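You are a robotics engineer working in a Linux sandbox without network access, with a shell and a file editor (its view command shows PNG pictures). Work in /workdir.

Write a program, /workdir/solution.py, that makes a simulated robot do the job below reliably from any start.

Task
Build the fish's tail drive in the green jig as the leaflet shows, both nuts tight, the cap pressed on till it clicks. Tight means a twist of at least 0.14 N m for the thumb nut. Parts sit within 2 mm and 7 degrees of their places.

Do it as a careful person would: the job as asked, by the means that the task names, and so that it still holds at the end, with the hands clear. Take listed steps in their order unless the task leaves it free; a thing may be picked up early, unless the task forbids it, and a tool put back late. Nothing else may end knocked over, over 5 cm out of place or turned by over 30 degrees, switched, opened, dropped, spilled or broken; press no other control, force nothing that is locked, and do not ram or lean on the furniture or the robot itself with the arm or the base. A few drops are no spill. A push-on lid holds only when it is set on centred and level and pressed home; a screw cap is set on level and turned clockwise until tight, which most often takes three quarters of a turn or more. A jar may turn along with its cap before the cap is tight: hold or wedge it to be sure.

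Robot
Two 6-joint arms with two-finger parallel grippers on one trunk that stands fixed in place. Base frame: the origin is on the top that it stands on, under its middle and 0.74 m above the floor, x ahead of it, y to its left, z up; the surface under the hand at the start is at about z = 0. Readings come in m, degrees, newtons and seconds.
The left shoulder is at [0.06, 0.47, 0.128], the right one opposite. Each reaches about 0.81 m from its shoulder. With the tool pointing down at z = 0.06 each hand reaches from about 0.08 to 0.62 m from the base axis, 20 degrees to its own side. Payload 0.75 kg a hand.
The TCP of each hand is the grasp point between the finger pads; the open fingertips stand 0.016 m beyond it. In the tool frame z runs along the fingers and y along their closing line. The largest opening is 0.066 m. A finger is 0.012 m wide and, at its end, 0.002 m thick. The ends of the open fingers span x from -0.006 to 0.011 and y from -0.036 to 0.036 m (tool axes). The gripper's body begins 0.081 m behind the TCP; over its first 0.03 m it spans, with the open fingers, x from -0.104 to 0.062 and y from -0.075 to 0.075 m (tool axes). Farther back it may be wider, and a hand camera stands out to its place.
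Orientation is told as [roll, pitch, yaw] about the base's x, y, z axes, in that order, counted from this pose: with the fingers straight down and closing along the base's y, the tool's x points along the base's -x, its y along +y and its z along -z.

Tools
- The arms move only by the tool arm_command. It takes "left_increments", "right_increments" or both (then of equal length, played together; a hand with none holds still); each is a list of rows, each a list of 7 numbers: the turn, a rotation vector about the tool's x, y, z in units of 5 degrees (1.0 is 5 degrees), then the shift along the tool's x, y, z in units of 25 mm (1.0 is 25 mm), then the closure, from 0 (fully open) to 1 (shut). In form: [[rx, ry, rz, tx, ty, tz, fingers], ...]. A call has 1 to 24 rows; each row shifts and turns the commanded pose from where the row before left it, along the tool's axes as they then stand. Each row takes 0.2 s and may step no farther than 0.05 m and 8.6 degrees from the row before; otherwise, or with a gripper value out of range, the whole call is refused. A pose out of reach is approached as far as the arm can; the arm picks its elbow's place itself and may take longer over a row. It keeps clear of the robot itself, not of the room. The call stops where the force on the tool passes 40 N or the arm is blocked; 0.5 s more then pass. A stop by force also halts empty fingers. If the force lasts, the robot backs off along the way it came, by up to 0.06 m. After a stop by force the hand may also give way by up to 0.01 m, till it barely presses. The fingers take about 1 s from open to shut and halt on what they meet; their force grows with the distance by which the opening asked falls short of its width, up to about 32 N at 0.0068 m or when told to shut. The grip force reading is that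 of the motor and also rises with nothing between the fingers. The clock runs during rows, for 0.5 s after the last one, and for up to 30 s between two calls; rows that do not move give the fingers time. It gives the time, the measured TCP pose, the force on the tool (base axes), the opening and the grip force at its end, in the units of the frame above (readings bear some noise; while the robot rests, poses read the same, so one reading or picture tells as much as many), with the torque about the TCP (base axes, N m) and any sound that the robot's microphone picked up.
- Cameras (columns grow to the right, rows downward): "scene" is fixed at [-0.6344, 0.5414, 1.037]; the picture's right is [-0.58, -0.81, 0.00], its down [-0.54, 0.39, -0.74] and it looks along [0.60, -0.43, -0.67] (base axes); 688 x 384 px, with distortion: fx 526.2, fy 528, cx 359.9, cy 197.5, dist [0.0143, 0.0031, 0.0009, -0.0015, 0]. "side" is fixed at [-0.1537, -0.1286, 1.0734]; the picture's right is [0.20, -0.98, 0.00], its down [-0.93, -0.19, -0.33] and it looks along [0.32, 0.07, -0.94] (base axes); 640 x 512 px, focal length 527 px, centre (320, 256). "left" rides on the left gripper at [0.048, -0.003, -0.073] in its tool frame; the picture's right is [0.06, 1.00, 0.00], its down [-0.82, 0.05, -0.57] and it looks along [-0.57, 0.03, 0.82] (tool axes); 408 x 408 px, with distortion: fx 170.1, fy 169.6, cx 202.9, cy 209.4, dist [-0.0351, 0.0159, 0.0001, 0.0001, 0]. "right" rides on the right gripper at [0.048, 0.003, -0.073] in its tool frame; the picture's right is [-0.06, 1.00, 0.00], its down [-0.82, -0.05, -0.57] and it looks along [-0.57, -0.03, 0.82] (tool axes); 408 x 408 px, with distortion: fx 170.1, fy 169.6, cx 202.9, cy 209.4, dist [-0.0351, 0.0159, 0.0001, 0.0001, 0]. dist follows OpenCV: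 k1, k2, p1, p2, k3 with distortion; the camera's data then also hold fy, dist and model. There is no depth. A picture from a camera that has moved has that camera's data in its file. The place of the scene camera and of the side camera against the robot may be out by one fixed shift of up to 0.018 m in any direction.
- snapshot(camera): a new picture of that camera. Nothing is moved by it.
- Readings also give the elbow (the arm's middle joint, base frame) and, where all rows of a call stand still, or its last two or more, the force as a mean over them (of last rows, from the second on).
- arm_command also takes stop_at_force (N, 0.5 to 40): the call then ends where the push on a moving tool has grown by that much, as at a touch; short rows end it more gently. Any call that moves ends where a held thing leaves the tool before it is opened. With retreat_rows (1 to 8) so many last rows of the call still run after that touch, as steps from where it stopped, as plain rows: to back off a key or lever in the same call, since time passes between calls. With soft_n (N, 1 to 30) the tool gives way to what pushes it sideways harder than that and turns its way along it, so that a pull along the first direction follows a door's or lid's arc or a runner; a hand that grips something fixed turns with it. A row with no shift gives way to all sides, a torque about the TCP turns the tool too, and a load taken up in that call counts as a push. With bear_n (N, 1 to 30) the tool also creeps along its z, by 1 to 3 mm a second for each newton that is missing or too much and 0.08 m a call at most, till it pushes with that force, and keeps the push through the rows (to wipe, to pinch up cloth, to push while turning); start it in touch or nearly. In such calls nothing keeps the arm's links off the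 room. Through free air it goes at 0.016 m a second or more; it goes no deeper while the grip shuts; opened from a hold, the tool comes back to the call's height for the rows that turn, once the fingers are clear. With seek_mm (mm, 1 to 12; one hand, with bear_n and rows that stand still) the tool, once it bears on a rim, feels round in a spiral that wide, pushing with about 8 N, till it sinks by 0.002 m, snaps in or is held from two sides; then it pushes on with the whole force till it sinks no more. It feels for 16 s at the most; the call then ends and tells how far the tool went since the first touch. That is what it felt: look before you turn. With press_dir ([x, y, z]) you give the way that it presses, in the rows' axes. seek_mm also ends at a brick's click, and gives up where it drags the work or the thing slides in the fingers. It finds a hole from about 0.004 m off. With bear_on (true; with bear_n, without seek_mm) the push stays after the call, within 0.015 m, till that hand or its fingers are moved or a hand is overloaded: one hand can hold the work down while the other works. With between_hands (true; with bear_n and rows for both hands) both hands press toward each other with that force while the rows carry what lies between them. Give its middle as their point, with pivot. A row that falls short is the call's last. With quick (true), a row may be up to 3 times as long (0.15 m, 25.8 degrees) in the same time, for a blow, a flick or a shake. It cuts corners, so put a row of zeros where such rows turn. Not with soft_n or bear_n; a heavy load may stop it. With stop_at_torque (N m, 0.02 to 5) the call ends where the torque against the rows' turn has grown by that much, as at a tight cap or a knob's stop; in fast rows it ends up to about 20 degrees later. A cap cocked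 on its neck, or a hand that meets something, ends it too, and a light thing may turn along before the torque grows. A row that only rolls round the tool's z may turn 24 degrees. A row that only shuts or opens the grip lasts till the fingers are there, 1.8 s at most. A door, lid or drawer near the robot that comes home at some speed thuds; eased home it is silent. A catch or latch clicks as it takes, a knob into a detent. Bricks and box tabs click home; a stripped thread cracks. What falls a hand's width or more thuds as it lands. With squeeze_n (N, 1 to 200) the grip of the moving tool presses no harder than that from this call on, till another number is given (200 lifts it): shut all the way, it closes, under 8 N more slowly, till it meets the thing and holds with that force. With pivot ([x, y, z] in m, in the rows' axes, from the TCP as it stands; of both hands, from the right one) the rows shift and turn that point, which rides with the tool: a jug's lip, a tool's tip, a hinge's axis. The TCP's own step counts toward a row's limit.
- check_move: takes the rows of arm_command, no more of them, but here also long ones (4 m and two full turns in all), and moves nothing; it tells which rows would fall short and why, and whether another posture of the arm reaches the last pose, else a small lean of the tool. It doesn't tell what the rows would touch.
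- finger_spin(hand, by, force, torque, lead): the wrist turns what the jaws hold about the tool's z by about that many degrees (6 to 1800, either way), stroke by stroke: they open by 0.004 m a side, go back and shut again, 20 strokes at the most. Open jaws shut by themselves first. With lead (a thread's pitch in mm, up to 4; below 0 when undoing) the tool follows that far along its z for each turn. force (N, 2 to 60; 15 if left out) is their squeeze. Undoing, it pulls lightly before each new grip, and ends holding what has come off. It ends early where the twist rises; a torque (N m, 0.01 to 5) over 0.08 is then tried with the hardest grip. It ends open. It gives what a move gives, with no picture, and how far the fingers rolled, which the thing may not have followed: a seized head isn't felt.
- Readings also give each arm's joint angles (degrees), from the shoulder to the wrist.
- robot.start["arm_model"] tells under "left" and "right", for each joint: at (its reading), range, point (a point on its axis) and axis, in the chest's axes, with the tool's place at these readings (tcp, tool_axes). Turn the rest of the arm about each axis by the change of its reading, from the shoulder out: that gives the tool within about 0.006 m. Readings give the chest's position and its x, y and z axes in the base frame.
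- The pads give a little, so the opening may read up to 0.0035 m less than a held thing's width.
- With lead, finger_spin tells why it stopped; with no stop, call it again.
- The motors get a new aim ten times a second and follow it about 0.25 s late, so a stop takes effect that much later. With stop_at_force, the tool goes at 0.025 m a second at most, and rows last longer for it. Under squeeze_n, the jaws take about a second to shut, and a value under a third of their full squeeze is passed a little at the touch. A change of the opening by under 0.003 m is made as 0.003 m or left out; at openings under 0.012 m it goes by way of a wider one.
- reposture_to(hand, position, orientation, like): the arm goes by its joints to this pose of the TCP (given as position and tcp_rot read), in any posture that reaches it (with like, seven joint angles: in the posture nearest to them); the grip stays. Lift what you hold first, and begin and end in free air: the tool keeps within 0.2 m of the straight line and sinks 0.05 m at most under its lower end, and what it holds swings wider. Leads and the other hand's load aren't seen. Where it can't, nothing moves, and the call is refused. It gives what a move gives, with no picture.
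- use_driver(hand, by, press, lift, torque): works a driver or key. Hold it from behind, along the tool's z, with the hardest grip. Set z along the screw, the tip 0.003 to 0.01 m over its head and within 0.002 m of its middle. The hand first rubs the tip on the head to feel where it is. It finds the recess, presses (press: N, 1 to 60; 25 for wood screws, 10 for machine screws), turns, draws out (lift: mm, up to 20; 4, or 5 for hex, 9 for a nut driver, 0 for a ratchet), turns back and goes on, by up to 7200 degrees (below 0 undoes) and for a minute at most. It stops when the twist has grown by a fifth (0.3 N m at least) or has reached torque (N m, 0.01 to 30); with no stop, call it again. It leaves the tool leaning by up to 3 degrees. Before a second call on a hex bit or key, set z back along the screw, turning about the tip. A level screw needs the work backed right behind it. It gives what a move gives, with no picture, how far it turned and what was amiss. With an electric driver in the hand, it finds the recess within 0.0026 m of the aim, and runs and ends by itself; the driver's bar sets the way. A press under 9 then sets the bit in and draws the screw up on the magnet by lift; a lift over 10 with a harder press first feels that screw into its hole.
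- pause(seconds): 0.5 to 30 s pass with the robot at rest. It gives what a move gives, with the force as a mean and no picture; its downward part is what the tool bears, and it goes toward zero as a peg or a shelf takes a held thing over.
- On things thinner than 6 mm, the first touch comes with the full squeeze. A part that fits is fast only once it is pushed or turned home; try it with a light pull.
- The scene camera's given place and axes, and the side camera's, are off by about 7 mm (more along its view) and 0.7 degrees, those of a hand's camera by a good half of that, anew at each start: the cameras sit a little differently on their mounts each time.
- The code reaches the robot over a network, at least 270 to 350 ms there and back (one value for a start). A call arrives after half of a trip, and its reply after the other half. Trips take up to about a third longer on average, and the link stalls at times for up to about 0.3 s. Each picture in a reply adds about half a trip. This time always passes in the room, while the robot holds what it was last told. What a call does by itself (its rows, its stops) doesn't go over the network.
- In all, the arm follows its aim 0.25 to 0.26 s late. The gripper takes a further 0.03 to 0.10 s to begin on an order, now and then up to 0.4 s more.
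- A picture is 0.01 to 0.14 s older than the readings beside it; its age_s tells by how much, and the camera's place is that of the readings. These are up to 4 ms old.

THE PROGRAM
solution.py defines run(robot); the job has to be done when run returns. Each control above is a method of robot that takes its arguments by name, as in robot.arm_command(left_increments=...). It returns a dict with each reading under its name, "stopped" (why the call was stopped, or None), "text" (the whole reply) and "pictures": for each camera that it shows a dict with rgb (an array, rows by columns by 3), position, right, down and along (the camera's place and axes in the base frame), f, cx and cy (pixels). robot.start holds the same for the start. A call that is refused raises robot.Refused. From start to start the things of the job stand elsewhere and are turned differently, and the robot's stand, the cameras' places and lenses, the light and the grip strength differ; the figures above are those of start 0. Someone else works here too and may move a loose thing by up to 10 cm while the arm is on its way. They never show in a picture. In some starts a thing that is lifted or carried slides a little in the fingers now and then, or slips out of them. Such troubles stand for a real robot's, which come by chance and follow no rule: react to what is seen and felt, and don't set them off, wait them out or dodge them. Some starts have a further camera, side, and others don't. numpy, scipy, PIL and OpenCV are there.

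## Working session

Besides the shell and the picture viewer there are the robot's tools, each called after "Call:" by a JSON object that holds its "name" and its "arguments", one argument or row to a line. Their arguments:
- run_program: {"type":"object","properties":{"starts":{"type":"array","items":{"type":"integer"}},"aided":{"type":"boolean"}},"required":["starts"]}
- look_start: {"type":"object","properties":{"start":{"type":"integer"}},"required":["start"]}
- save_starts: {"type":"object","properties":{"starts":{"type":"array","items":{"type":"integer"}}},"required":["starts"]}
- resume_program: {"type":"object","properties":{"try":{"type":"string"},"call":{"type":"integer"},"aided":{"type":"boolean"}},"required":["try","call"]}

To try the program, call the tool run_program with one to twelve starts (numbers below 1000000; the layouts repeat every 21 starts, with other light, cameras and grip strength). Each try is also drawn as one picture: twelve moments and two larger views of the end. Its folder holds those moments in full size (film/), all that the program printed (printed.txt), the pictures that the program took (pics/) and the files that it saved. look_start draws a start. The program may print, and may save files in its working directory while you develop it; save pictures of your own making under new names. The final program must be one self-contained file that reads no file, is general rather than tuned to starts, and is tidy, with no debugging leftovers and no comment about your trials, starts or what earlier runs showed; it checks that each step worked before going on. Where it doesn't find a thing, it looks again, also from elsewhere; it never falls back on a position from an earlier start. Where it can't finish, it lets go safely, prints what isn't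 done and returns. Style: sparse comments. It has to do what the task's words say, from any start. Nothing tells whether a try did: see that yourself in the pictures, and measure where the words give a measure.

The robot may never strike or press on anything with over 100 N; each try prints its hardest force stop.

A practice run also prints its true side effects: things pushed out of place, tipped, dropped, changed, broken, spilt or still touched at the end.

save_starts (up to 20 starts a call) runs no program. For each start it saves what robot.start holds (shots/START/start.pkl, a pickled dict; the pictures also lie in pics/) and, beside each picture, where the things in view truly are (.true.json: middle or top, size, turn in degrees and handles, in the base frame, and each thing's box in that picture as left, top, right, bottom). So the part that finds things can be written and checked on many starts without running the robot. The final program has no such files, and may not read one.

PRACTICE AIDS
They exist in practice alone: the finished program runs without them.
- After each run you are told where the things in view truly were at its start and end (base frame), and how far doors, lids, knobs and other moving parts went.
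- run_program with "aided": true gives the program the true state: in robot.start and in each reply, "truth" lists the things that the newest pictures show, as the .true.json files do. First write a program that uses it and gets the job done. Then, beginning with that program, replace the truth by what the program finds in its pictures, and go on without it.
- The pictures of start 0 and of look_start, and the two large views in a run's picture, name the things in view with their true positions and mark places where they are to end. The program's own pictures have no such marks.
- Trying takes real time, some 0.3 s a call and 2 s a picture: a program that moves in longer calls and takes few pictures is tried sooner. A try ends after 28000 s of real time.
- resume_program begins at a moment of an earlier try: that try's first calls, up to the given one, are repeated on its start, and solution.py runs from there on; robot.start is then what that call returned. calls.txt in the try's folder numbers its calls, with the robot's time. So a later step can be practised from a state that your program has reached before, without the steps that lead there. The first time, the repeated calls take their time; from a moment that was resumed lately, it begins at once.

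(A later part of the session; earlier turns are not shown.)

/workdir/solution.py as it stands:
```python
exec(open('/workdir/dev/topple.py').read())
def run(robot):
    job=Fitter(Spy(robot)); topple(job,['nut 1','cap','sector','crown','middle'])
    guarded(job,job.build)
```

```bash
cd /workdir; grep -v "offset\|works\|roll\|OFFER\|WIGGLE\|STATE\|SEEK\|sync" runs/071_start281/trace.txt | cut -c1-190 | awk '/install crown/,/install motor/' | head -40;  grep -v "offset\|works\|roll\|OFFER\|WIGGLE\|STATE\|SEEK\|sync" runs/071_start281/trace.txt | cut -c1-190 | awk '/install middle/,/tighten nut 1/'
```

```text
[94] ==== install crown t=256 cpu 56 mem 366
[168]  loose crown pic 29 share 0.86 moved [ 0.5 -0.6 -0.3  0.   0.  -3.8] [  61.  -237.    -0.3] yaw -3.8 tilt 0.0 TRUTH [  64. -237.] yaw 69 tilt 0 z [ 0. 16.]
[172]  loose crown pic 30 share 0.72 moved [ 0.1 -0.1  0.   0.   0.   0. ] [  61.1 -237.1   -0.3] yaw -3.8 tilt 0.0 TRUTH [  64. -237.] yaw 69 tilt 0 z [ 0. 16.]
[176]  held crown pic 31 share 0.66 change [ 0.1  0.1  0.   0.   0.1  0.  -1.1] gap 7.8 TRUTH [  64. -236.] yaw 71 tilt 0 z [26. 41.]
[179] TOPPLE crown [  30.2 -256.9   19.2] yaw 26.7 tilt 70.1
[186] PRINT toppled; trying again
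[187] ==== install crown t=325 cpu 58 mem 366
[187]  HUNT crown
[191]  HUNTED crown [  21.9 -264.9    0. ] yaw 0.0 tilt 0.0 TRUTH [  25. -265.] yaw 68 tilt 0 z [ 0. 16.]
[191] PRINT the crown fell beside its seat; trying again
[191] ==== install crown t=336 cpu 59 mem 366
[192]  EXAMINE crown
[196]  loose crown pic 34 share 0.80 moved [-0.  -0.3 -0.   0.   0.  -5. ] [  21.9 -265.2   -0. ] yaw -5.0 tilt 0.0 TRUTH [  25. -265.] yaw 68 tilt 0 z [ 0. 16.]
[202]  loose crown pic 35 share 0.80 moved [-0.1 -0.   0.1  0.   0.  -0. ] [  21.7 -265.2    0.1] yaw -5.0 tilt 0.0 TRUTH [  25. -265.] yaw 68 tilt 0 z [ 0. 16.]
[206]  loose crown pic 36 share 0.72 moved [ 0.1 -0.2 -0.2  0.   0.   0. ] [  21.8 -265.4   -0.1] yaw -5.0 tilt 0.0 TRUTH [  25. -265.] yaw 68 tilt 0 z [ 0. 16.]
[210]  held crown pic 37 share 0.46 change [-0.   0.  -0.   0.5  0.  -0.8 -1. ] gap 8.2 TRUTH [  25. -266.] yaw 68 tilt 0 z [24. 40.]
[222]   LET GO swing 0.0
[229]  seated crown pic 40 shares [0.88 0.75 0.8 ] tool [ 0.   0.1  0.3 -0.1  0.1  0.1] col 0.91 off [   0.3    0.1    0.1   -1.1   -1.3 -120.3] TRUTH [136. -62.] yaw 43 tilt 0 z [14. 30.]
[229]  CHECK crown 0.0 TRUTH [136. -62.] yaw 43 tilt 0 z [14. 30.]
[230] ==== install motor t=414 cpu 65 mem 366
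[296] ==== install middle t=561 cpu 81 mem 366
[300]  loose middle pic 54 share 0.47 moved [ 0.5 -0.5 -0.6  0.   0.   4.5] [ 247.8 -218.1   -0.6] yaw 4.5 tilt 0.0 TRUTH [ 252. -217.] yaw 158 tilt 0 z [ 0. 15.]
[304]  loose middle pic 55 share 0.43 moved [ 0.2 -0.3 -0.4  0.   0.   0.3] [ 248.  -218.4   -1. ] yaw 4.8 tilt 0.0 TRUTH [ 252. -217.] yaw 158 tilt 0 z [ 0. 15.]
[308]  held middle pic 56 share 0.73 change [-0.3  0.   0.  -0.   0.5 -0.6 -0.2] gap 8.2 TRUTH [ 251. -216.] yaw 159 tilt 0 z [24. 40.]
[311] TOPPLE middle [ 205.  -300.5   21.1] yaw 157.7 tilt 70.4
[319] PRINT toppled; trying again
[320] ==== install middle t=607 cpu 83 mem 366
[320]  HUNT middle
[324]  HUNTED middle [ 218.2 -306.     0. ] yaw 0.0 tilt 0.0 TRUTH [ 223. -306.] yaw -53 tilt 0 z [ 0. 15.]
[324] PRINT the middle fell beside its seat; trying again
[324] ==== install middle t=617 cpu 83 mem 366
[325]  EXAMINE middle
[329]  loose middle pic 59 share 0.77 moved [ 0.1 -0.3 -0.3  0.   0.  -4.9] [ 218.3 -306.3   -0.3] yaw -4.9 tilt 0.0 TRUTH [ 223. -306.] yaw -53 tilt 0 z [ 0. 15.]
[335]  loose middle pic 60 share 0.75 moved [ 0.2  0.2 -0.1  0.   0.   0.2] [ 218.5 -306.1   -0.4] yaw -4.7 tilt 0.0 TRUTH [ 223. -306.] yaw -53 tilt 0 z [ 0. 15.]
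[339]  loose middle pic 61 share 0.64 moved [-0.2 -0.1 -0.1  0.   0.   0. ] [ 218.2 -306.2   -0.6] yaw -4.7 tilt 0.0 TRUTH [ 223. -306.] yaw -53 tilt 0 z [ 0. 15.]
[343]  held middle pic 62 share 0.77 change [ 0.1 -0.1  0.1 -0.4  0.1 -0.7  0.8] gap 8.2 TRUTH [ 223. -306.] yaw -53 tilt 0 z [24. 40.]
[355]   LET GO swing 0.0
[363]  seated middle pic 65 shares [0.74 0.76 0.79] tool [-0.3  0.   0.6 -0.1  0.1  0. ] col 0.94 off [  0.1   0.   -0.   -0.2  -0.3 -58.9] TRUTH [135. -42.] yaw -18 tilt 0 z [22. 37.]
[363]  CHECK middle 0.0 TRUTH [135. -42.] yaw -18 tilt 0 z [22. 37.]
[363] ==== install sector t=697 cpu 91 mem 381
[364]   NO REACH
[365]   NO REACH
[366]   NO REACH
[367]   NO REACH
[377]   NO REACH
[378]   NO REACH
[379]   NO REACH
[384]   NO REACH
[385]   NO REACH
[403]  loose sector pic 66 share 0.65 moved [-1.2  0.6  0.5  0.   0.  -1.4] [ 113.  -335.7    0.5] yaw 145.6 tilt 0.0 TRUTH [ 119. -336.] yaw 146 tilt 0 z [ 0. 34.]
[407]  loose sector pic 67 share 0.50 moved [ 0.2  0.1  0.3  0.   0.  -0.1] [ 112.8 -335.7    0.8] yaw 145.5 tilt 0.0 TRUTH [ 119. -336.] yaw 146 tilt 0 z [ 0. 34.]
[411]  held sector pic 68 share 0.71 change [-0.2  0.1 -0.   0.3  0.6 -1.2  0.2] gap 11.7 TRUTH [ 120. -335.] yaw 147 tilt 0 z [25. 59.]
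[415] TOPPLE sector [285.3 -62.4  27.1] yaw 155.0 tilt 69.3
[421] PRINT toppled; trying again
[421] ==== install sector t=754 cpu 93 mem 381
[421]  HUNT sector
[425]  HUNTED sector [256.4 -61.8   0. ] yaw 147.0 tilt 0.0 TRUTH [258. -60.] yaw 138 tilt 122 z [-18.  36.]
[425] PRINT the sector fell beside its seat; trying again
[425] ==== install sector t=764 cpu 94 mem 381
[425]  EXAMINE sector
[429]  loose sector pic 71 share 0.69 moved [ -10.6   -1.2   20.9 -151.6   -2.2  -82.4] [265.9 -66.5  20.9] yaw 155.6 tilt 122.5 TRUTH [258. -60.] yaw 138 tilt 122 z [-18.  36.]
[436]  loose sector pic 72 share 0.62 moved [ 0.3  0.1  0.4 -1.2 -0.1  2.6] [265.5 -66.2  20.9] yaw 154.1 tilt 122.8 TRUTH [258. -60.] yaw 138 tilt 122 z [-18.  36.]
[440]  loose sector pic 73 share 0.74 moved [-0.8  0.4  0.4  0.5  0.3 -0.1] [265.7 -66.   19.9] yaw 154.7 tilt 122.4 TRUTH [258. -60.] yaw 138 tilt 122 z [-18.  36.]
[442]  loose sector pic 74 share 0.70 moved [-0.3  0.1 -0.4  0.1  0.2 -0. ] [266.2 -66.1  19.8] yaw 154.7 tilt 122.2 TRUTH [258. -60.] yaw 138 tilt 122 z [-18.  36.]
[446]  held sector pic 75 share 0.71 change [-0.2  0.1 -0.1  0.5  0.5  2.   0.6] gap 12.1 TRUTH [258. -61.] yaw 135 tilt 122 z [ 8. 62.]
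[446]   PUT BACK
[446]   BERTH [204.3 219.4  18.4] yaw 76.6 tilt 53.7 cpu 0
[453] PRINT the sector has to be taken anew; trying again
[454] ==== install sector t=833 cpu 97 mem 381
[454]  EXAMINE sector
[458]  loose sector pic 76 share 0.84 moved [-0.5  1.8  0.3  0.   0.   4.2] [206.1 219.8   0.3] yaw -88.6 tilt 0.0 TRUTH [208. 223.] yaw -88 tilt 0 z [ 0. 34.]
[463]  loose sector pic 77 share 0.73 moved [ 0.1 -0.1  0.   0.   0.   0.8] [206.  219.7   0.3] yaw -87.8 tilt 0.0 TRUTH [208. 223.] yaw -88 tilt 0 z [ 0. 34.]
[467]  loose sector pic 78 share 0.73 moved [1.  0.3 0.1 0.  0.  0. ] [206.3 218.8   0.4] yaw -87.7 tilt 0.0 TRUTH [208. 223.] yaw -88 tilt 0 z [ 0. 34.]
[471]  held sector pic 79 share 0.86 change [-0.2  0.2  0.2 -0.4 -0.1 -0.6  0.6] gap 11.7 TRUTH [207. 222.] yaw -88 tilt 0 z [24. 58.]
[480]   LET GO swing 0.0
[486]  seated sector pic 82 shares [0.68 0.81 0.8 ] tool [-0.7  0.3 -0.3  0.2  0.1  0.1] col 0.98 off [ 0.  -0.1  0.5  0.5 -0.2 -1.1] TRUTH [135. -17.] yaw 90 tilt 0 z [29. 63.]
[486]  CHECK sector 0.0 TRUTH [135. -17.] yaw 90 tilt 0 z [29. 63.]
[486] ==== install bridge t=901 cpu 104 mem 381
[490]  loose bridge pic 83 share 0.44 moved [-0.7 -2.6 -0.2  0.   0.  -0.5] [261.2 182.8  11.8] yaw 59.5 tilt 0.0 TRUTH [263. 184.] yaw 60 tilt 0 z [12. 18.]
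[494]  loose bridge pic 84 share 0.48 moved [-0.4 -0.1  0.4  0.   0.   0.2] [261.1 182.4  12.2] yaw 59.7 tilt 0.0 TRUTH [263. 184.] yaw 60 tilt 0 z [12. 18.]
[498]  held bridge pic 85 share 0.66 change [-0.1 -0.1  0.1 -0.7  0.   0.1  1.1] gap 23.0 TRUTH [263. 184.] yaw 60 tilt 0 z [36. 43.]
[515]   LET GO swing -1.8
[521]  seated bridge pic 91 shares [0.73 0.77 0.72 0.71] tool [ 0.4  0.4  0.2  0.1 -0.1  0.1] col 0.88 off [-0.6 -0.   0.6 -1.4 -0.3 -0.2] TRUTH [135. -51.] yaw 90 tilt 0 z [39. 45.]
[521]  CHECK bridge 0.0 TRUTH [135. -51.] yaw 90 tilt 0 z [39. 45.]
[562] ==== install nut 1 t=988 cpu 123 mem 381
[613] NO LEANED GRASP nut 1
[637]  loose fin pic 92 share 0.59 moved [-2.3  7.4  0.5  0.   0.  -0.8] [-33.7 267.3  12.5] yaw 77.2 tilt 0.0 TRUTH [-30. 267.] yaw 257 tilt 0 z [ 12. 177.]
[641]  loose fin pic 93 share 0.63 moved [ 0.7 -0.4 -0.6  0.   0.   0.1] [-33.2 267.9  11.9] yaw 77.3 tilt 0.0 TRUTH [-30. 267.] yaw 257 tilt 0 z [ 12. 177.]
[644]    ?? MOVED stand [-30. 267.  12.] [-36. 295.  12.] tilt 0
[647]  loose fin pic 94 share 0.29 moved [-0.8 -0.5 -0.3  0.   0.   1.4] [-39.8 297.   11.7] yaw 78.5 tilt 0.0 TRUTH [-37. 296.] yaw 257 tilt 0 z [ 12. 177.]
[647]  ROOM [-26. 268.  12.] yaw 78.0 tilt 0.0 -> [-39.8 297.   11.7] yaw 78.5 tilt 0.0
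[656]  loose nut 1 pic 95 share 0.64 moved [ 0.7 -2.5 -0.4  0.   0.  -0.4] [-49.6 139.1  -0.4] yaw -0.4 tilt 0.0 TRUTH [-46. 140.] yaw 26 tilt 0 z [ 0. 16.]
[660]  loose nut 1 pic 96 share 0.59 moved [-0.8 -0.1 -0.6  0.   0.  -0. ] [-50.4 138.9  -1. ] yaw -0.5 tilt 0.0 TRUTH [-46. 140.] yaw 26 tilt 0 z [ 0. 16.]
[664]  held nut 1 pic 97 share 0.59 change [-0.6  0.1  1.   0.6  1.   0.2  1.8] gap 18.7 TRUTH [-46. 140.] yaw 17 tilt 1 z [24. 40.]
[674]   LET GO swing -2.1
[680]  seated nut 1 pic 100 shares [0.84 0.75 0.84 0.58] tool [ 0.2 -0.3  0.1 -0.  -0.1 -0.1] col 0.95 off [ 0.  -0.1 -0.1  0.1  0.1 30.6] TRUTH [ 134. -120.] yaw 141 tilt 0 z [51. 67.]
[680]  CHECK nut 1 0.0 TRUTH [ 134. -120.] yaw 141 tilt 0 z [51. 67.]
[680] ==== tighten nut 1 t=1132 cpu 144 mem 382
```

```bash
cd /workdir; awk '/install cap/,/END/' runs/071_start281/trace.txt | cut -c1-190 | grep -v "STATE\|sync"
```

```text
[1027] ==== install cap t=1749 cpu 169 mem 412
[1038]  loose cap pic 117 share 0.43 moved [ 0.4 -2.5 -0.2  0.   0.  -1.4] [ 19.9 120.2  -0.2] yaw -1.4 tilt 0.0 TRUTH [ 23. 122.] yaw -164 tilt 0 z [ 0. 13.]
[1042]  loose cap pic 118 share 0.34 moved [ 0.   0.4 -0.4  0.   0.  -1. ] [ 19.9 120.6  -0.6] yaw -2.4 tilt 0.0 TRUTH [ 23. 122.] yaw -164 tilt 0 z [ 0. 13.]
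[1046]    SLID 119 [-0.8 -0.1  1.2 -1.3  5.9  1.9]
[1046]  held cap pic 119 share 0.73 change [0.  0.4 0.2 0.2 0.5 0.6 3.1] gap 12.9 TRUTH [ 23. 123.] yaw -164 tilt 0 z [25. 38.]
[1051] TOPPLE cap [206.  229.   12.3] yaw 76.7 tilt 63.8
[1058] PRINT toppled; trying again
[1059] ==== install cap t=1805 cpu 171 mem 412
[1059]  HUNT cap
[1063]  HUNTED cap [206.4 240.6   0. ] yaw 0.0 tilt 0.0 TRUTH [209. 242.] yaw 82 tilt 87 z [ 0. 14.]
[1063] PRINT the cap fell beside its seat; trying again
[1063] ==== install cap t=1814 cpu 171 mem 412
[1063]  EXAMINE cap
[1067]  loose cap pic 122 share 0.64 moved [ -0.1  -6.3   6.2 -63.5  72.6  62.7] [206.4 234.3   6.2] yaw 81.8 tilt 90.0 TRUTH [209. 242.] yaw 82 tilt 87 z [ 0. 14.]
[1073]  loose cap pic 123 share 0.61 moved [ 0.4 -1.1 -0.9  0.   0.2  0.3] [207.3 233.2   5.8] yaw 81.8 tilt 90.1 TRUTH [209. 242.] yaw 82 tilt 87 z [ 0. 14.]
[1077]  loose cap pic 124 share 0.55 moved [ 0.7 -0.1  0.  -0.7 -0.   0.3] [207.4 233.3   5.1] yaw 82.5 tilt 90.1 TRUTH [209. 242.] yaw 82 tilt 87 z [ 0. 14.]
[1081]  held cap pic 125 share 0.72 change [ 0.1  0.3  1.  -0.1 -2.7  2.2  1.1] gap 12.9 TRUTH [209. 242.] yaw 98 tilt 86 z [24. 39.]
[1081]   PUT BACK
[1083]   BERTH [ 62.9 171.6   1.4] yaw -124.8 tilt 11.4 cpu 0
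[1091] PRINT the cap has to be taken anew; trying again
[1092] ==== install cap t=1879 cpu 173 mem 412
[1093]  EXAMINE cap
[1098]  loose cap pic 126 share 0.81 moved [ -0.3  -0.7  -0.6   0.    0.  126.5] [ 62.5 172.3  -0.6] yaw 1.7 tilt 0.0 TRUTH [ 65. 174.] yaw -125 tilt 0 z [ 0. 13.]
[1104]  loose cap pic 127 share 0.82 moved [-0.2  0.1 -0.1  0.   0.   0.9] [ 62.4 172.4  -0.7] yaw 2.5 tilt 0.0 TRUTH [ 65. 174.] yaw -125 tilt 0 z [ 0. 13.]
[1108]  loose cap pic 128 share 0.72 moved [ 0.1 -0.5 -0.6  0.   0.  -1.5] [ 62.5 171.9  -1.3] yaw 1.1 tilt 0.0 TRUTH [ 65. 174.] yaw -125 tilt 0 z [ 0. 13.]
[1112]  held cap pic 129 share 0.88 change [ 0.2  1.4 -0.9  0.  -0.1  0.4 -0.1] gap 12.9 TRUTH [ 66. 173.] yaw -125 tilt 0 z [24. 38.]
[1117]   OFFER [0. 0.]
[1118]  works cap pic 130 shares [0.73 0.69 0.75 0.87] tool [ 0.6 -0.5  0.4 -0.1 -0.3 -0. ] first [ 0.1 -0.   0.1 -0.  -0.1 -0.7 -0.2] off [  1.4   0.7  14.9  -0.3   0.  -76. ]
[1119]    offset [1.2 9.3] xy [-0.9 -0.7] F [-0.4  0.8  0. ]
[1121]    offset [1.  9.4] xy [ 0.6 -0.8] F [  1.2 -10.7   0.7]
[1123]    offset [0.9 8.2] xy [-0.7  0.6] F [ 0.3  1.1 -1.5]
[1124]    offset [0.9 4.3] xy [-0.3  0.8] F [-2.3  9.5 -2. ]
[1124]    NOT ENTERED
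[1125]   OFFER [0. 0.]
[1126]  works cap pic 131 shares [0.76 0.7  0.72 0.91] tool [ 0.6 -0.5  0.3 -0.1 -0.2 -0.1] first [-0.   0.1 -0.1 -0.   0.  -0.6 -0.6] off [  1.9   0.1  13.6   0.2  -0.3 -76.2]
[1127]    offset [0.8 7.5] xy [-0.6  0.5] F [-0.1  3.5 -2.7]
[1129]    offset [ 1.5 10. ] xy [-0.2 -1.5] F [ 2.  -9.4  1.3]
[1131]    offset [1.9 9.1] xy [-0.2  1.9] F [-2.2  5.9 -3.1]
[1132]    offset [0.3 2.7] xy [-0.2  0.3] F [ 0.8 -6.   0.2]
[1134]  works cap pic 132 shares [0.39 0.7  0.77 0.  ] tool [ 0.6 -0.5  0.2 -0.2 -0.2 -0.1] first [-0.   0.  -0.  -0.  -0.  -0.7 -0.3] off [  1.1   0.2  -0.5   0.2  -0.5 -76.1]
[1134]    offset [ 1.2 -0.5] xy [-0.2  1.1] F [-1.6  7.1 -3.3]
[1134]   LET GO swing -1.0
[1140]  seated cap pic 133 shares [0.82 0.68 0.82 0.94] tool [ 0.4  0.7  0.1  0.3 -0.3 -0.2] col 0.88 off [  0.2  -0.2  -1.6  -0.4  -0.1 -78.6] TRUTH [135. -15.] yaw -112 tilt 0 z [57. 70.]
[1140]  CHECK cap 0.0 TRUTH [135. -15.] yaw -112 tilt 0 z [57. 70.]
[1140] ==== press  t=1975 cpu 183 mem 412
[1146]  seated cap pic 134 shares [0.79 0.77 0.82 0.32] tool [ 0.1  0.2  1.5  0.  -0.1 -0.2] col 0.92 off [ 0.1  0.1 -0.3 -0.2  0.1 -0.5] TRUTH [135. -15.] yaw -112 tilt 0 z [57. 70.]
[1154]    !! snap 
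[1160]  seated cap pic 135 shares [0.82 0.8  0.86 0.9 ] tool [-0.1  0.5  0.2  0.1  0.  -0. ] col 0.90 off [-0.1 -0.  -1.7  0.6  0.6 -1.1] TRUTH [135. -15.] yaw -112 tilt 0 z [55. 68.]
[1160]  CHECK cap 0.0 TRUTH [135. -15.] yaw -112 tilt 0 z [55. 68.]
[1160] ==== install fin t=2017 cpu 186 mem 412
[1166]  loose fin pic 136 share 0.61 moved [-0.4  0.2  0.6  0.   0.  -0.9] [-40.  296.7  12.4] yaw 77.7 tilt 0.0 TRUTH [-37. 296.] yaw 257 tilt 0 z [ 12. 177.]
[1170]  loose fin pic 137 share 0.73 moved [-1.2 -0.3 -1.1  0.   0.  -0.6] [-40.  295.4  11.3] yaw 77.1 tilt 0.0 TRUTH [-37. 296.] yaw 257 tilt 0 z [ 12. 177.]
[1172]  loose fin pic 138 share 0.73 moved [-0.8 -0.  -1.   0.   0.   0. ] [-40.1 294.6  10.2] yaw 77.1 tilt 0.0 TRUTH [-37. 296.] yaw 257 tilt 0 z [ 12. 177.]
[1176]  held fin pic 139 share 0.64 change [-0.5 -0.3 -0.2 -0.3  0.3 -0.4 -0.3] gap 2.3 TRUTH [-36. 296.] yaw 257 tilt 0 z [ 37. 203.]
[1181]   OFFER [0. 0.]
[1182]  works fin pic 140 shares [0.52 0.71 0.84 0.73] tool [ 0.5 -0.9  0.3 -0.1 -0.2 -0. ] first [ 0.  -0.1 -0.   0.   0.1 -0.  -0. ] off [-0.2  0.8 21.6 -0.2  0.5 -0.4]
[1182]    SLID 140 [ 2.7  0.1 -1.   0.1 -0.7  0.3]
[1182]  works fin pic 140 shares [0.54 0.71 0.84 0.71] tool [ 0.5 -0.9  0.2 -0.1 -0.2 -0. ] first [-0.3 -0.  -0.2  0.   0.3 -0.   1.4] off [ 1.   0.9 22.4 -0.1  1.6 -0.8]
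[1183]    offset [ 2.1 18.2] xy [-0.5  1.6] F [-0.8  9.4 -4.8]
[1185]    offset [ 0.8 16.3] xy [ 0.3 -0.5] F [ 2.2 -9.3  1.8]
[1187]    offset [ 0.3 14.9] xy [0.  0.1] F [  3.3 -13.7   2.6]
[1189]  works fin pic 141 shares [0.48 0.7  0.85 0.81] tool [ 0.3 -0.8  0.4 -0.2 -0.1 -0.1] first [ 0.1 -0.1 -0.1 -0.   0.1  0.1  1.6] off [ 0.2 -1.3 10.  -0.4 -0.  -1.3]
[1189]    offset [ 2.2 10. ] xy [-0.2  1.4] F [ 0.  -3.1 -0.5]
[1191]  works fin pic 142 shares [0.5  0.7  0.86 0.74] tool [ 0.3  0.1  0.3  0.  -0.1 -0.1] first [-0.2 -0.1  0.  -0.   0.  -0.   1.8] off [ 1.5 -0.5  6.3  0.8  0.  -4.1]
[1191]    offset [3.4 6.3] xy [-1.5  0.4] F [-1.3  5.3  0.4]
[1191]    WIGGLE
[1193]  works fin pic 143 shares [0.51 0.69 0.85 0.  ] tool [-0.1  0.3  0.3  0.  -0.  -0. ] first [-0.   0.  -0.2 -0.   0.2 -0.2  1.5] off [ 1.3  0.4  5.9  0.4  0.1 -0.8]
[1193]    offset [1.6 6. ] xy [-1.3 -0.5] F [ 0.7 -5.7  4.5]
[1193]    WIGGLE
[1195]  works fin pic 144 shares [0.55 0.67 0.84 0.  ] tool [-0.1  0.3  0.1  0.1 -0.1 -0. ] first [ 0.  -0.1 -0.1 -0.   0.1 -0.   1.6] off [ 1.2  0.5  5.8  0.5  0.  -0.6]
[1195]    offset [1.5 5.8] xy [-1.2 -0.6] F [-0.5 -1.5  2.1]
[1195]    WIGGLE
[1197]  works fin pic 145 shares [0.54 0.67 0.84 0.  ] tool [-0.3  0.3  0.3  0.1  0.   0. ] first [-0.  -0.  -0.  -0.   0.  -0.   1.5] off [ 1.1  0.6  5.6  0.5 -0.1 -0.7]
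[1197]    offset [1.6 5.6] xy [-1.1 -0.7] F [ 1.  -5.   4.9]
[1197]   LET GO swing 4.1
[1207]  seated fin pic 146 shares [0.54 0.66 0.85 0.  ] tool [ 0.5 -0.5  1.2 -0.3 -0.2 -0.1] col 0.97 off [-1.  -2.4 -4.1  4.6  0.3 -6.8] TRUTH [135.  -5.] yaw -1 tilt 4 z [ 54. 220.]
[1208]  seated fin pic 147 shares [0.57 0.65 0.85 0.  ] tool [ 0.2 -0.4  0.1 -0.3 -0.3 -0.1] col 0.98 off [-1.2 -2.4 -4.4  4.1  0.3 -6.9] TRUTH [135.  -5.] yaw -1 tilt 4 z [ 54. 220.]
[1208]  CHECK fin 0.001 TRUTH [135.  -5.] yaw -1 tilt 4 z [ 54. 220.]
[1208]   EASE DOWN
[1215]  seated fin pic 148 shares [0.58 0.65 0.84 0.  ] tool [-0.5 -0.7  0.9 -0.2  0.  -0. ] col 0.86 off [ 0.6 -4.2 -1.3  3.9 -0.2 -6.6] TRUTH [135.  -5.] yaw -1 tilt 4 z [ 54. 220.]
[1220]  works fin pic 149 shares [0.36 0.69 0.85 0.  ] tool [-0.1 -0.3  0.5  0.1 -0.  -0. ] first [-0.5 -0.1 -0.  -0.1  0.2 -0.2  2.3] off [ 1.6 -0.6  0.5  0.2  0.1  0.5]
[1220]    offset [1.9 0.6] xy [-1.6  0.5] F [-0.7 -2.1 -0.3]
[1220]   LET GO swing 5.9
[1229]  seated fin pic 150 shares [0.83 0.7  0.9  0.43] tool [ 0.4  0.3  0.8  0.2 -0.2 -0. ] col 0.99 off [ 0.1 -3.5 -0.1  2.   1.  -7. ] TRUTH [134.  -7.] yaw 1 tilt 3 z [ 54. 220.]
[1234]  seated fin pic 151 shares [0.53 0.78 0.84 0.92] tool [-0.5 -0.   0.2 -0.   0.1 -0. ] col 0.89 off [-1.2 -4.2  3.1  2.7  0.9 -6.9] TRUTH [134.  -7.] yaw 1 tilt 3 z [ 54. 220.]
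[1234]  CHECK fin 0.001 TRUTH [134.  -7.] yaw 1 tilt 3 z [ 54. 220.]
[1234]   EASE DOWN
[1238]  seated fin pic 152 shares [0.59 0.66 0.85 0.  ] tool [-0.5 -0.7  0.7 -0.2  0.1 -0.1] col 0.85 off [ 0.4 -4.7 -4.6  2.9 -0.4 -6.9] TRUTH [134.  -7.] yaw 1 tilt 3 z [ 54. 220.]
[1241] PRINT the fin sat askew; trying again
[1243] ==== install fin t=2328 cpu 320 mem 562
[1245]   OFFER [0. 0.]
[1246]  works fin pic 153 shares [0.59 0.69 0.84 0.  ] tool [-0.4 -0.1  0.7 -0.1  0.  -0. ] first [ 1.   0.4 -0.2  0.2 -0.4 -0.2 -0. ] off [ 1.6  0.4 22.9  0.2 -0.7  1. ]
[1247]    offset [ 0.8 16.6] xy [ 0.6 -0.2] F [ 1.1 12.2  3.3]
[1249]    offset [ 1.3 16. ] xy [-1.1 -0.5] F [ 0.4  3.7 -1.2]
[1251]    offset [ 1.7 18.1] xy [-0.1  1.3] F [1.4 9.4 3.2]
[1253]  works fin pic 154 shares [0.53 0.68 0.85 0.  ] tool [-0.4 -0.3  0.1 -0.1  0.1 -0.1] first [ 0.3  0.  -0.1 -0.  -0.   0.   0.2] off [ 1.   2.2 10.1  0.2 -0.2  0.7]
[1253]    offset [ 2.8 10.3] xy [-0.7 -2.3] F [ 0.  -4.1 -3.7]
[1255]  works fin pic 155 shares [0.51 0.69 0.87 0.  ] tool [-0.2 -0.5  0.6 -0.2  0.  -0.1] first [ 0.2  0.  -0.1  0.  -0.   0.   0.4] off [ 1.2  1.6 -1.7 -0.  -0.2  0.7]
[1255]    offset [ 2.4 -1.6] xy [-1.  -1.7] F [ 0.1  1.7 -0.7]
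[1255]   LET GO swing 8.0
[1264]  seated fin pic 156 shares [0.82 0.69 0.91 0.  ] tool [ 0.6  0.3  0.5  0.1 -0.3 -0.1] col 0.98 off [ 0.5  0.4 -1.3 -1.3  0.3  2.1] TRUTH [135. -16.] yaw 2 tilt 0 z [ 55. 220.]
[1264]  CHECK fin 0.0 TRUTH [135. -16.] yaw 2 tilt 0 z [ 55. 220.]
[1264] END ok
```

```bash
cd /workdir; sed -i "s/topple(job,\[.*\])/topple(job,['nut 1','nut 2','cap','sector'])/" solution.py; cat solution.py
```

```text
exec(open('/workdir/dev/topple.py').read())
def run(robot):
    job=Fitter(Spy(robot)); topple(job,['nut 1','nut 2','cap','sector'])
    guarded(job,job.build)
```

Call:
{"name": "run_program", "arguments": {
  "starts": [283,287],
  "aided": true
}}

```text
start 283: the program ran to its end; ended at 2261 s after 1294 calls; force stops 0; side effects: none; picture: runs/072_start283/film.png
truly, at the start (base frame, m): drive chassis middle [0.076, 0.243, 0.024], turned 18.0 degrees; drive motor middle [0.304, -0.04, 0.008], turned -43.0 degrees; crown gear middle [0.184, 0.331, 0.008], turned 154.0 degrees; middle gear middle [0.047, 0.077, 0.008], turned -111.0 degrees; sector gear middle [0.246, -0.099, 0.017], turned 14.0 degrees; gear bridge middle [0.032, -0.215, 0.015], turned -108.0 degrees; fin arm middle [0.152, -0.27, 0.011], turned 31.0 degrees; tail fin middle [0.277, -0.314, 0.095], turned -4.0 degrees; thumb nut middle [0.146, -0.179, 0.008], turned 49.0 degrees; thumb nut middle [0.035, -0.343, 0.008], turned 173.0 degrees; shaft cap middle [0.322, -0.409, 0.007], turned 113.0 degrees; leaflet middle [0.51, -0.066, 0.133], turned -96.0 degrees; fin stand middle [0.277, -0.314, 0.012], turned -94.0 degrees; bridge rest middle [0.031, -0.217, 0.006], turned -108.0 degrees
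truly, at the end (base frame, m): drive chassis middle [0.165, 0.0, 0.034], turned -90.0 degrees; drive motor middle [0.165, 0.042, 0.022], turned -90.0 degrees; crown gear middle [0.165, 0.013, 0.022], turned 104.0 degrees; middle gear middle [0.165, -0.007, 0.03], turned 151.0 degrees; sector gear middle [0.165, -0.032, 0.046], turned -90.0 degrees; gear bridge middle [0.164, 0.0, 0.042], turned -90.0 degrees; fin arm middle [0.152, -0.27, 0.011], turned 31.0 degrees; tail fin middle [0.277, -0.314, 0.095], turned -4.0 degrees; thumb nut middle [0.165, 0.071, 0.053], turned 88.0 degrees; thumb nut middle [0.166, -0.071, 0.053], turned -133.0 degrees; shaft cap middle [0.322, -0.409, 0.007], turned 113.0 degrees; fin stand middle [0.277, -0.314, 0.012], turned -94.0 degrees; bridge rest middle [0.031, -0.217, 0.006], turned -108.0 degrees
toppled; trying again
the sector fell beside its seat; trying again
the sector has to be taken anew; trying again
toppled; trying again
the nut 1 fell beside its seat; trying again
the nut 1 has to be taken anew; trying again
toppled; trying again
the nut 2 fell beside its seat; trying again
the nut 2 fell beside its seat; trying again
the fingers did not close on nut 2; trying again
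the fingers did not close on nut 2; trying again
nut 2 does not get tight; trying again
nut 2 does not get tight; trying again
nut 2 does not get tight; trying again
nut 2 does not get tight; trying again
nut 2 does not get tight; trying again
nut 2 does not get tight; trying again
nut 2 does not get tight; trying again
nut 2 does not get tight; trying again
nut 2 does not get tight; trying again
nut 2 does not get tight; trying again
FAILED at tighten nut 2 Trouble('it did not work out in twelve tries')

start 287: the program ran to its end; ended at 2924 s after 1503 calls; force stops 0; side effects: none; picture: runs/072_start287/film.png
truly, at the start (base frame, m): drive chassis middle [0.182, 0.199, 0.024], turned 50.0 degrees; drive motor middle [0.255, 0.342, 0.008], turned 86.0 degrees; crown gear middle [0.303, -0.045, 0.008], turned -80.0 degrees; middle gear middle [0.359, 0.174, 0.008], turned -154.0 degrees; sector gear middle [0.029, 0.14, 0.017], turned -99.0 degrees; gear bridge middle [0.117, -0.276, 0.015], turned -123.0 degrees; fin arm middle [0.265, -0.175, 0.011], turned -154.0 degrees; tail fin middle [0.282, -0.386, 0.095], turned 21.0 degrees; thumb nut middle [0.063, 0.074, 0.008], turned 82.0 degrees; thumb nut middle [-0.019, -0.309, 0.008], turned -3.0 degrees; shaft cap middle [0.005, -0.191, 0.007], turned 64.0 degrees; leaflet middle [0.496, -0.016, 0.133], turned -92.0 degrees; fin stand middle [0.282, -0.386, 0.012], turned -69.0 degrees; bridge rest middle [0.115, -0.279, 0.006], turned -123.0 degrees
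truly, at the end (base frame, m): drive chassis middle [0.165, -0.05, 0.034], turned -90.0 degrees; drive motor middle [0.165, -0.008, 0.022], turned -90.0 degrees; crown gear middle [0.165, -0.037, 0.022], turned -53.0 degrees; middle gear middle [0.165, -0.057, 0.03], turned -74.0 degrees; sector gear middle [0.164, -0.082, 0.046], turned -74.0 degrees; gear bridge middle [0.164, -0.049, 0.042], turned -90.0 degrees; fin arm middle [0.165, -0.084, 0.058], turned 110.0 degrees; tail fin middle [0.103, 0.003, 0.035], turned 178.0 degrees; thumb nut middle [0.165, -0.121, 0.053], turned -108.0 degrees; shaft cap middle [0.165, -0.084, 0.062], turned 150.0 degrees; fin stand middle [0.283, -0.386, 0.012], turned -69.0 degrees; bridge rest middle [0.115, -0.279, 0.006], turned -123.0 degrees
toppled; trying again
the sector fell beside its seat; trying again
the sector has to be taken anew; trying again
toppled; trying again
the nut 1 fell beside its seat; trying again
the nut 1 has to be taken anew; trying again
toppled; trying again
the nut 2 fell beside its seat; trying again
the nut 2 has to be taken anew; trying again
the left arm stopped: stopped in row 10 (left hand): the held thing left the tool; the commanded pose is now the measured one; trying again
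the nut 2 fell beside its seat; trying again
the nut 2 is not between the fingers; trying again
the nut 2 has to be taken anew; trying again
toppled; trying again
the cap fell beside its seat; trying again
the cap has to be taken anew; trying again
the fin sat askew; trying again
the fin fell beside its seat; trying again
no hand can take the fin where it lies; trying again
no hand can take the fin where it lies; trying again
no hand can take the fin where it lies; trying again
no hand can take the fin where it lies; trying again
no hand can take the fin where it lies; trying again
no hand can take the fin where it lies; trying again
no hand can take the fin where it lies; trying again
no hand can take the fin where it lies; trying again
no hand can take the fin where it lies; trying again
no hand can take the fin where it lies; trying again
FAILED at install fin Trouble('it did not work out in twelve tries')
```

```bash
cd /workdir; awk '/install nut 2/,/END/' runs/072_start283/trace.txt | cut -c1-190 | grep -v "STATE\|sync\|roll" | head -70
```

```text
[688] ==== install nut 2 t=1244 cpu 134 mem 400
[689]   NO REACH
[690]   NO REACH
[695]   NO REACH
[696]   NO REACH
[711]  loose nut 2 pic 100 share 0.82 moved [ 1.3  0.5 -0.   0.   0.   0.1] [  36.4 -341.1   -0. ] yaw 0.1 tilt 0.0 TRUTH [  35. -343.] yaw 173 tilt 0 z [ 0. 16.]
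[715]  loose nut 2 pic 101 share 0.84 moved [-0.  -0.2  0.4  0.   0.   0.9] [  36.4 -341.3    0.4] yaw 1.0 tilt 0.0 TRUTH [  35. -343.] yaw 173 tilt 0 z [ 0. 16.]
[719]  held nut 2 pic 102 share 0.87 change [ 0.1  0.5  0.3 -0.7 -0.1  0.2 -0.5] gap 18.9 TRUTH [  36. -342.] yaw -177 tilt 1 z [24. 41.]
[721] TOPPLE nut 2 [ 351.6 -213.4   14.4] yaw 96.2 tilt 69.3
[728] PRINT toppled; trying again
[729] ==== install nut 2 t=1300 cpu 136 mem 400
[729]  HUNT nut 2
[734]  HUNTED nut 2 [ 340.9 -201.7    0. ] yaw 0.0 tilt 0.0 TRUTH [ 340. -204.] yaw 6 tilt 90 z [-4. 23.]
[734] PRINT the nut 2 fell beside its seat; trying again
[734] ==== install nut 2 t=1314 cpu 137 mem 400
[734]  EXAMINE nut 2
[739]  loose nut 2 pic 105 share 0.33 moved [-0.6 -0.9  0.1  0.   0.   2.4] [ 340.3 -202.6    0.1] yaw 2.4 tilt 0.0 TRUTH [ 340. -204.] yaw 6 tilt 90 z [-4. 23.]
[743]  loose nut 2 pic 106 share 0.24 moved [ 1.4 -0.8 -0.2  0.   0.  -0.1] [ 341.8 -203.3   -0.1] yaw 2.3 tilt 0.0 TRUTH [ 340. -204.] yaw 6 tilt 90 z [-4. 23.]
[747]  loose nut 2 pic 107 share 0.16 moved [-0.3  0.4 -0.2  0.   0.  -2.1] [ 341.4 -202.9   -0.3] yaw 0.2 tilt 0.0 TRUTH [ 340. -204.] yaw 6 tilt 90 z [-4. 23.]
[749]  loose nut 2 pic 108 share 0.12 moved [ 0.2  0.  -0.3  0.   0.   0.7] [ 341.6 -202.9   -0.6] yaw 0.9 tilt 0.0 TRUTH [ 340. -204.] yaw 6 tilt 90 z [-4. 23.]
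[751]  loose nut 2 pic 109 share 0.16 moved [-0.2 -0.4 -0.2  0.   0.  -0.5] [ 341.4 -203.3   -0.7] yaw 0.4 tilt 0.0 TRUTH [ 340. -204.] yaw 6 tilt 90 z [-4. 23.]
[753]  loose nut 2 pic 110 share 0.16 moved [ 0.2  0.  -0.1  0.   0.  -0.2] [ 341.6 -203.2   -0.8] yaw 0.2 tilt 0.0 TRUTH [ 340. -204.] yaw 6 tilt 90 z [-4. 23.]
[757]  held nut 2 pic 111 share 0.14 change [ 0.4  1.3  0.8  3.7 -0.9 -0.1 -4.7] gap 18.9 TRUTH [ 340. -201.] yaw -13 tilt 92 z [19. 47.]
[761]   OFFER [0. 0.]
[762]  works nut 2 pic 112 shares [0.16 0.69 0.82 0.58] tool [-0.5  0.1  0.6  0.1  0.2  0. ] first [ 0.1  0.8  0.4 -0.2  0.  -0.8  4.7] off [-1.   0.2 14.1 -0.1 -0.2 89.5]
[763]    offset [0.5 8.7] xy [-0.4  0.4] F [0.8 7.  0.7]
[764]    offset [0.4 6.3] xy [0.  0.4] F [0.2 4.8 6.6]
[764]    NOT ENTERED
[765]   OFFER [0. 0.]
[766]  works nut 2 pic 113 shares [0.14 0.68 0.8  0.64] tool [-0.6  0.3  0.5  0.2  0.1  0.1] first [ 0.1  0.3  0.1  0.2  0.  -0.6  2.5] off [ 0.3 -0.3 13.8  0.4  0.5 89.6]
[767]    offset [0.8 9.6] xy [ 0.8 -0.3] F [ 1.   3.7 -0.3]
[769]    offset [ 0.6 11.2] xy [-0.1  0.6] F [-1.4 -4.1 -1.6]
[770]    offset [1.  6.3] xy [0. 1.] F [0.5 0.4 4.7]
[770]    NOT ENTERED
[771]   OFFER [1. 0.]
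[772]  works nut 2 pic 114 shares [0.15 0.67 0.85 0.6 ] tool [-0.4  0.3  0.7  0.2  0.1  0.1] first [ 0.1  0.2  0.1  0.5 -0.1 -0.6  1.3] off [-1.5 -0.3 12.1  0.7  0.7 89.6]
[773]    offset [0.8 8.9] xy [ 0.6 -0.5] F [-0.4 -3.5 -2.9]
[775]    offset [0.6 8.3] xy [ 0.1 -0.6] F [-0.9 -4.9 -2.7]
[776]    offset [1.7 5.8] xy [0.3 1.7] F [0.3 2.4 4.7]
[776]    NOT ENTERED
[777]   OFFER [-1.  0.]
[778]  works nut 2 pic 115 shares [0.2  0.69 0.83 0.39] tool [-0.6  0.4  0.8  0.3  0.1  0.1] first [ 0.1  0.2  0.2  0.4 -0.1  0.6 -1.1] off [-3.1 -0.2 12.3  0.6  0.5 90.6]
[779]    offset [1.  9.5] xy [-0.6  0.8] F [-0.3 -5.3 -3.2]
[781]    offset [0.4 9.5] xy [0.3 0.3] F [-1.5 -7.6 -2.9]
[782]    offset [0.1 6.3] xy [-0.1 -0.1] F [-0.2  0.8  3.5]
[782]    NOT ENTERED
[783]   OFFER [0. 0.]
[784]  works nut 2 pic 116 shares [0.17 0.67 0.82 0.58] tool [-0.3  0.4  0.7  0.3  0.1  0.1] first [ 0.   0.  -0.   0.5 -0.1 -0.5 -0.4] off [-0.5 -0.3 12.9  0.7  0.8 89.6]
[785]    offset [0.9 9.9] xy [ 0.8 -0.4] F [0.5 0.4 0.2]
[787]    offset [1.1 7.4] xy [-0.2 -1.1] F [-1.  -0.7 -2.6]
[789]    offset [2.2 7.5] xy [-0.5 -2.1] F [-1.  -5.3 -3.2]
[790]    offset [0.4 6.4] xy [0.3 0.3] F [1.3 1.9 5.8]
[792]    SEEK went [ 9.3 -3.1 -2.3] F [-0.1  3.5 -0.5]
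[792]    offset [10.   4.1] xy [ 9.6 -2.7] F [-0.1  3.5 -0.5]
[794]  works nut 2 pic 117 shares [0.16 0.6  0.82 0.77] tool [-0.4 -0.1  0.9  0.1  0.   0.1] first [ 0.1  0.7  0.4  0.7 -0.2 -0.1  2. ] off [ 0.5  9.2  2.6  1.   0.6 89.3]
[794]    offset [9.2 2.5] xy [ 9.2 -0.6] F [ 0.1 -3.9  1.1]
[794]    WIGGLE
[796]  works nut 2 pic 118 shares [0.17 0.61 0.83 0.71] tool [-0.5 -0.1  1.  -0.   0.   0.1] first [-0.   0.1 -0.   0.4 -0.1 -0.5  1.4] off [ 0.6  9.1  2.4  1.4  0.2 88.7]
[796]    offset [9.1 2.4] xy [ 9.1 -0.6] F [3.7 3.8 6.4]
[796]   LET GO swing -0.1
[802]  seated nut 2 pic 119 shares [0.27 0.8  0.8  0.81] tool [ 0.2 -0.  -0.1  0.1 -0.1  0.1] col 0.00 off [ 0.5  4.   9.1  6.   0.1 85.9] TRUTH [256. -91.] yaw -8 tilt 180 z [ 0. 16.]
[806]  seated nut 2 pic 120 shares [0.17 0.77 0.83 0.64] tool [-1.2  0.3  0.8  0.2  0.5  0.1] col 0.00 off [ 0.9 -1.4  3.1  1.1  7.3 89.6] TRUTH [256. -91.] yaw -8 tilt 180 z [ 0. 16.]
[806]  CHECK nut 2 None TRUTH [256. -91.] yaw -8 tilt 180 z [ 0. 16.]
[806]  HUNT nut 2
[810]  HUNTED nut 2 [256.8 -89.4   0. ] yaw 0.0 tilt 0.0 TRUTH [256. -91.] yaw -8 tilt 180 z [ 0. 16.]
[810] PRINT the nut 2 fell beside its seat; trying again
[810] ==== install nut 2 t=1506 cpu 159 mem 406
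[810]  EXAMINE nut 2
[814]  loose nut 2 pic 123 share 0.65 moved [ 0.8 -1.9 -1.5  0.   0.  -0.6] [257.7 -91.3  -1.5] yaw -0.6 tilt 0.0 TRUTH [256. -91.] yaw -8 tilt 180 z [ 0. 16.]
[819]  loose nut 2 pic 124 share 0.53 moved [-0.2  0.3 -0.8  0.   0.   0.1] [257.4 -91.   -2.4] yaw -0.5 tilt 0.0 TRUTH [256. -91.] yaw -8 tilt 180 z [ 0. 16.]
```

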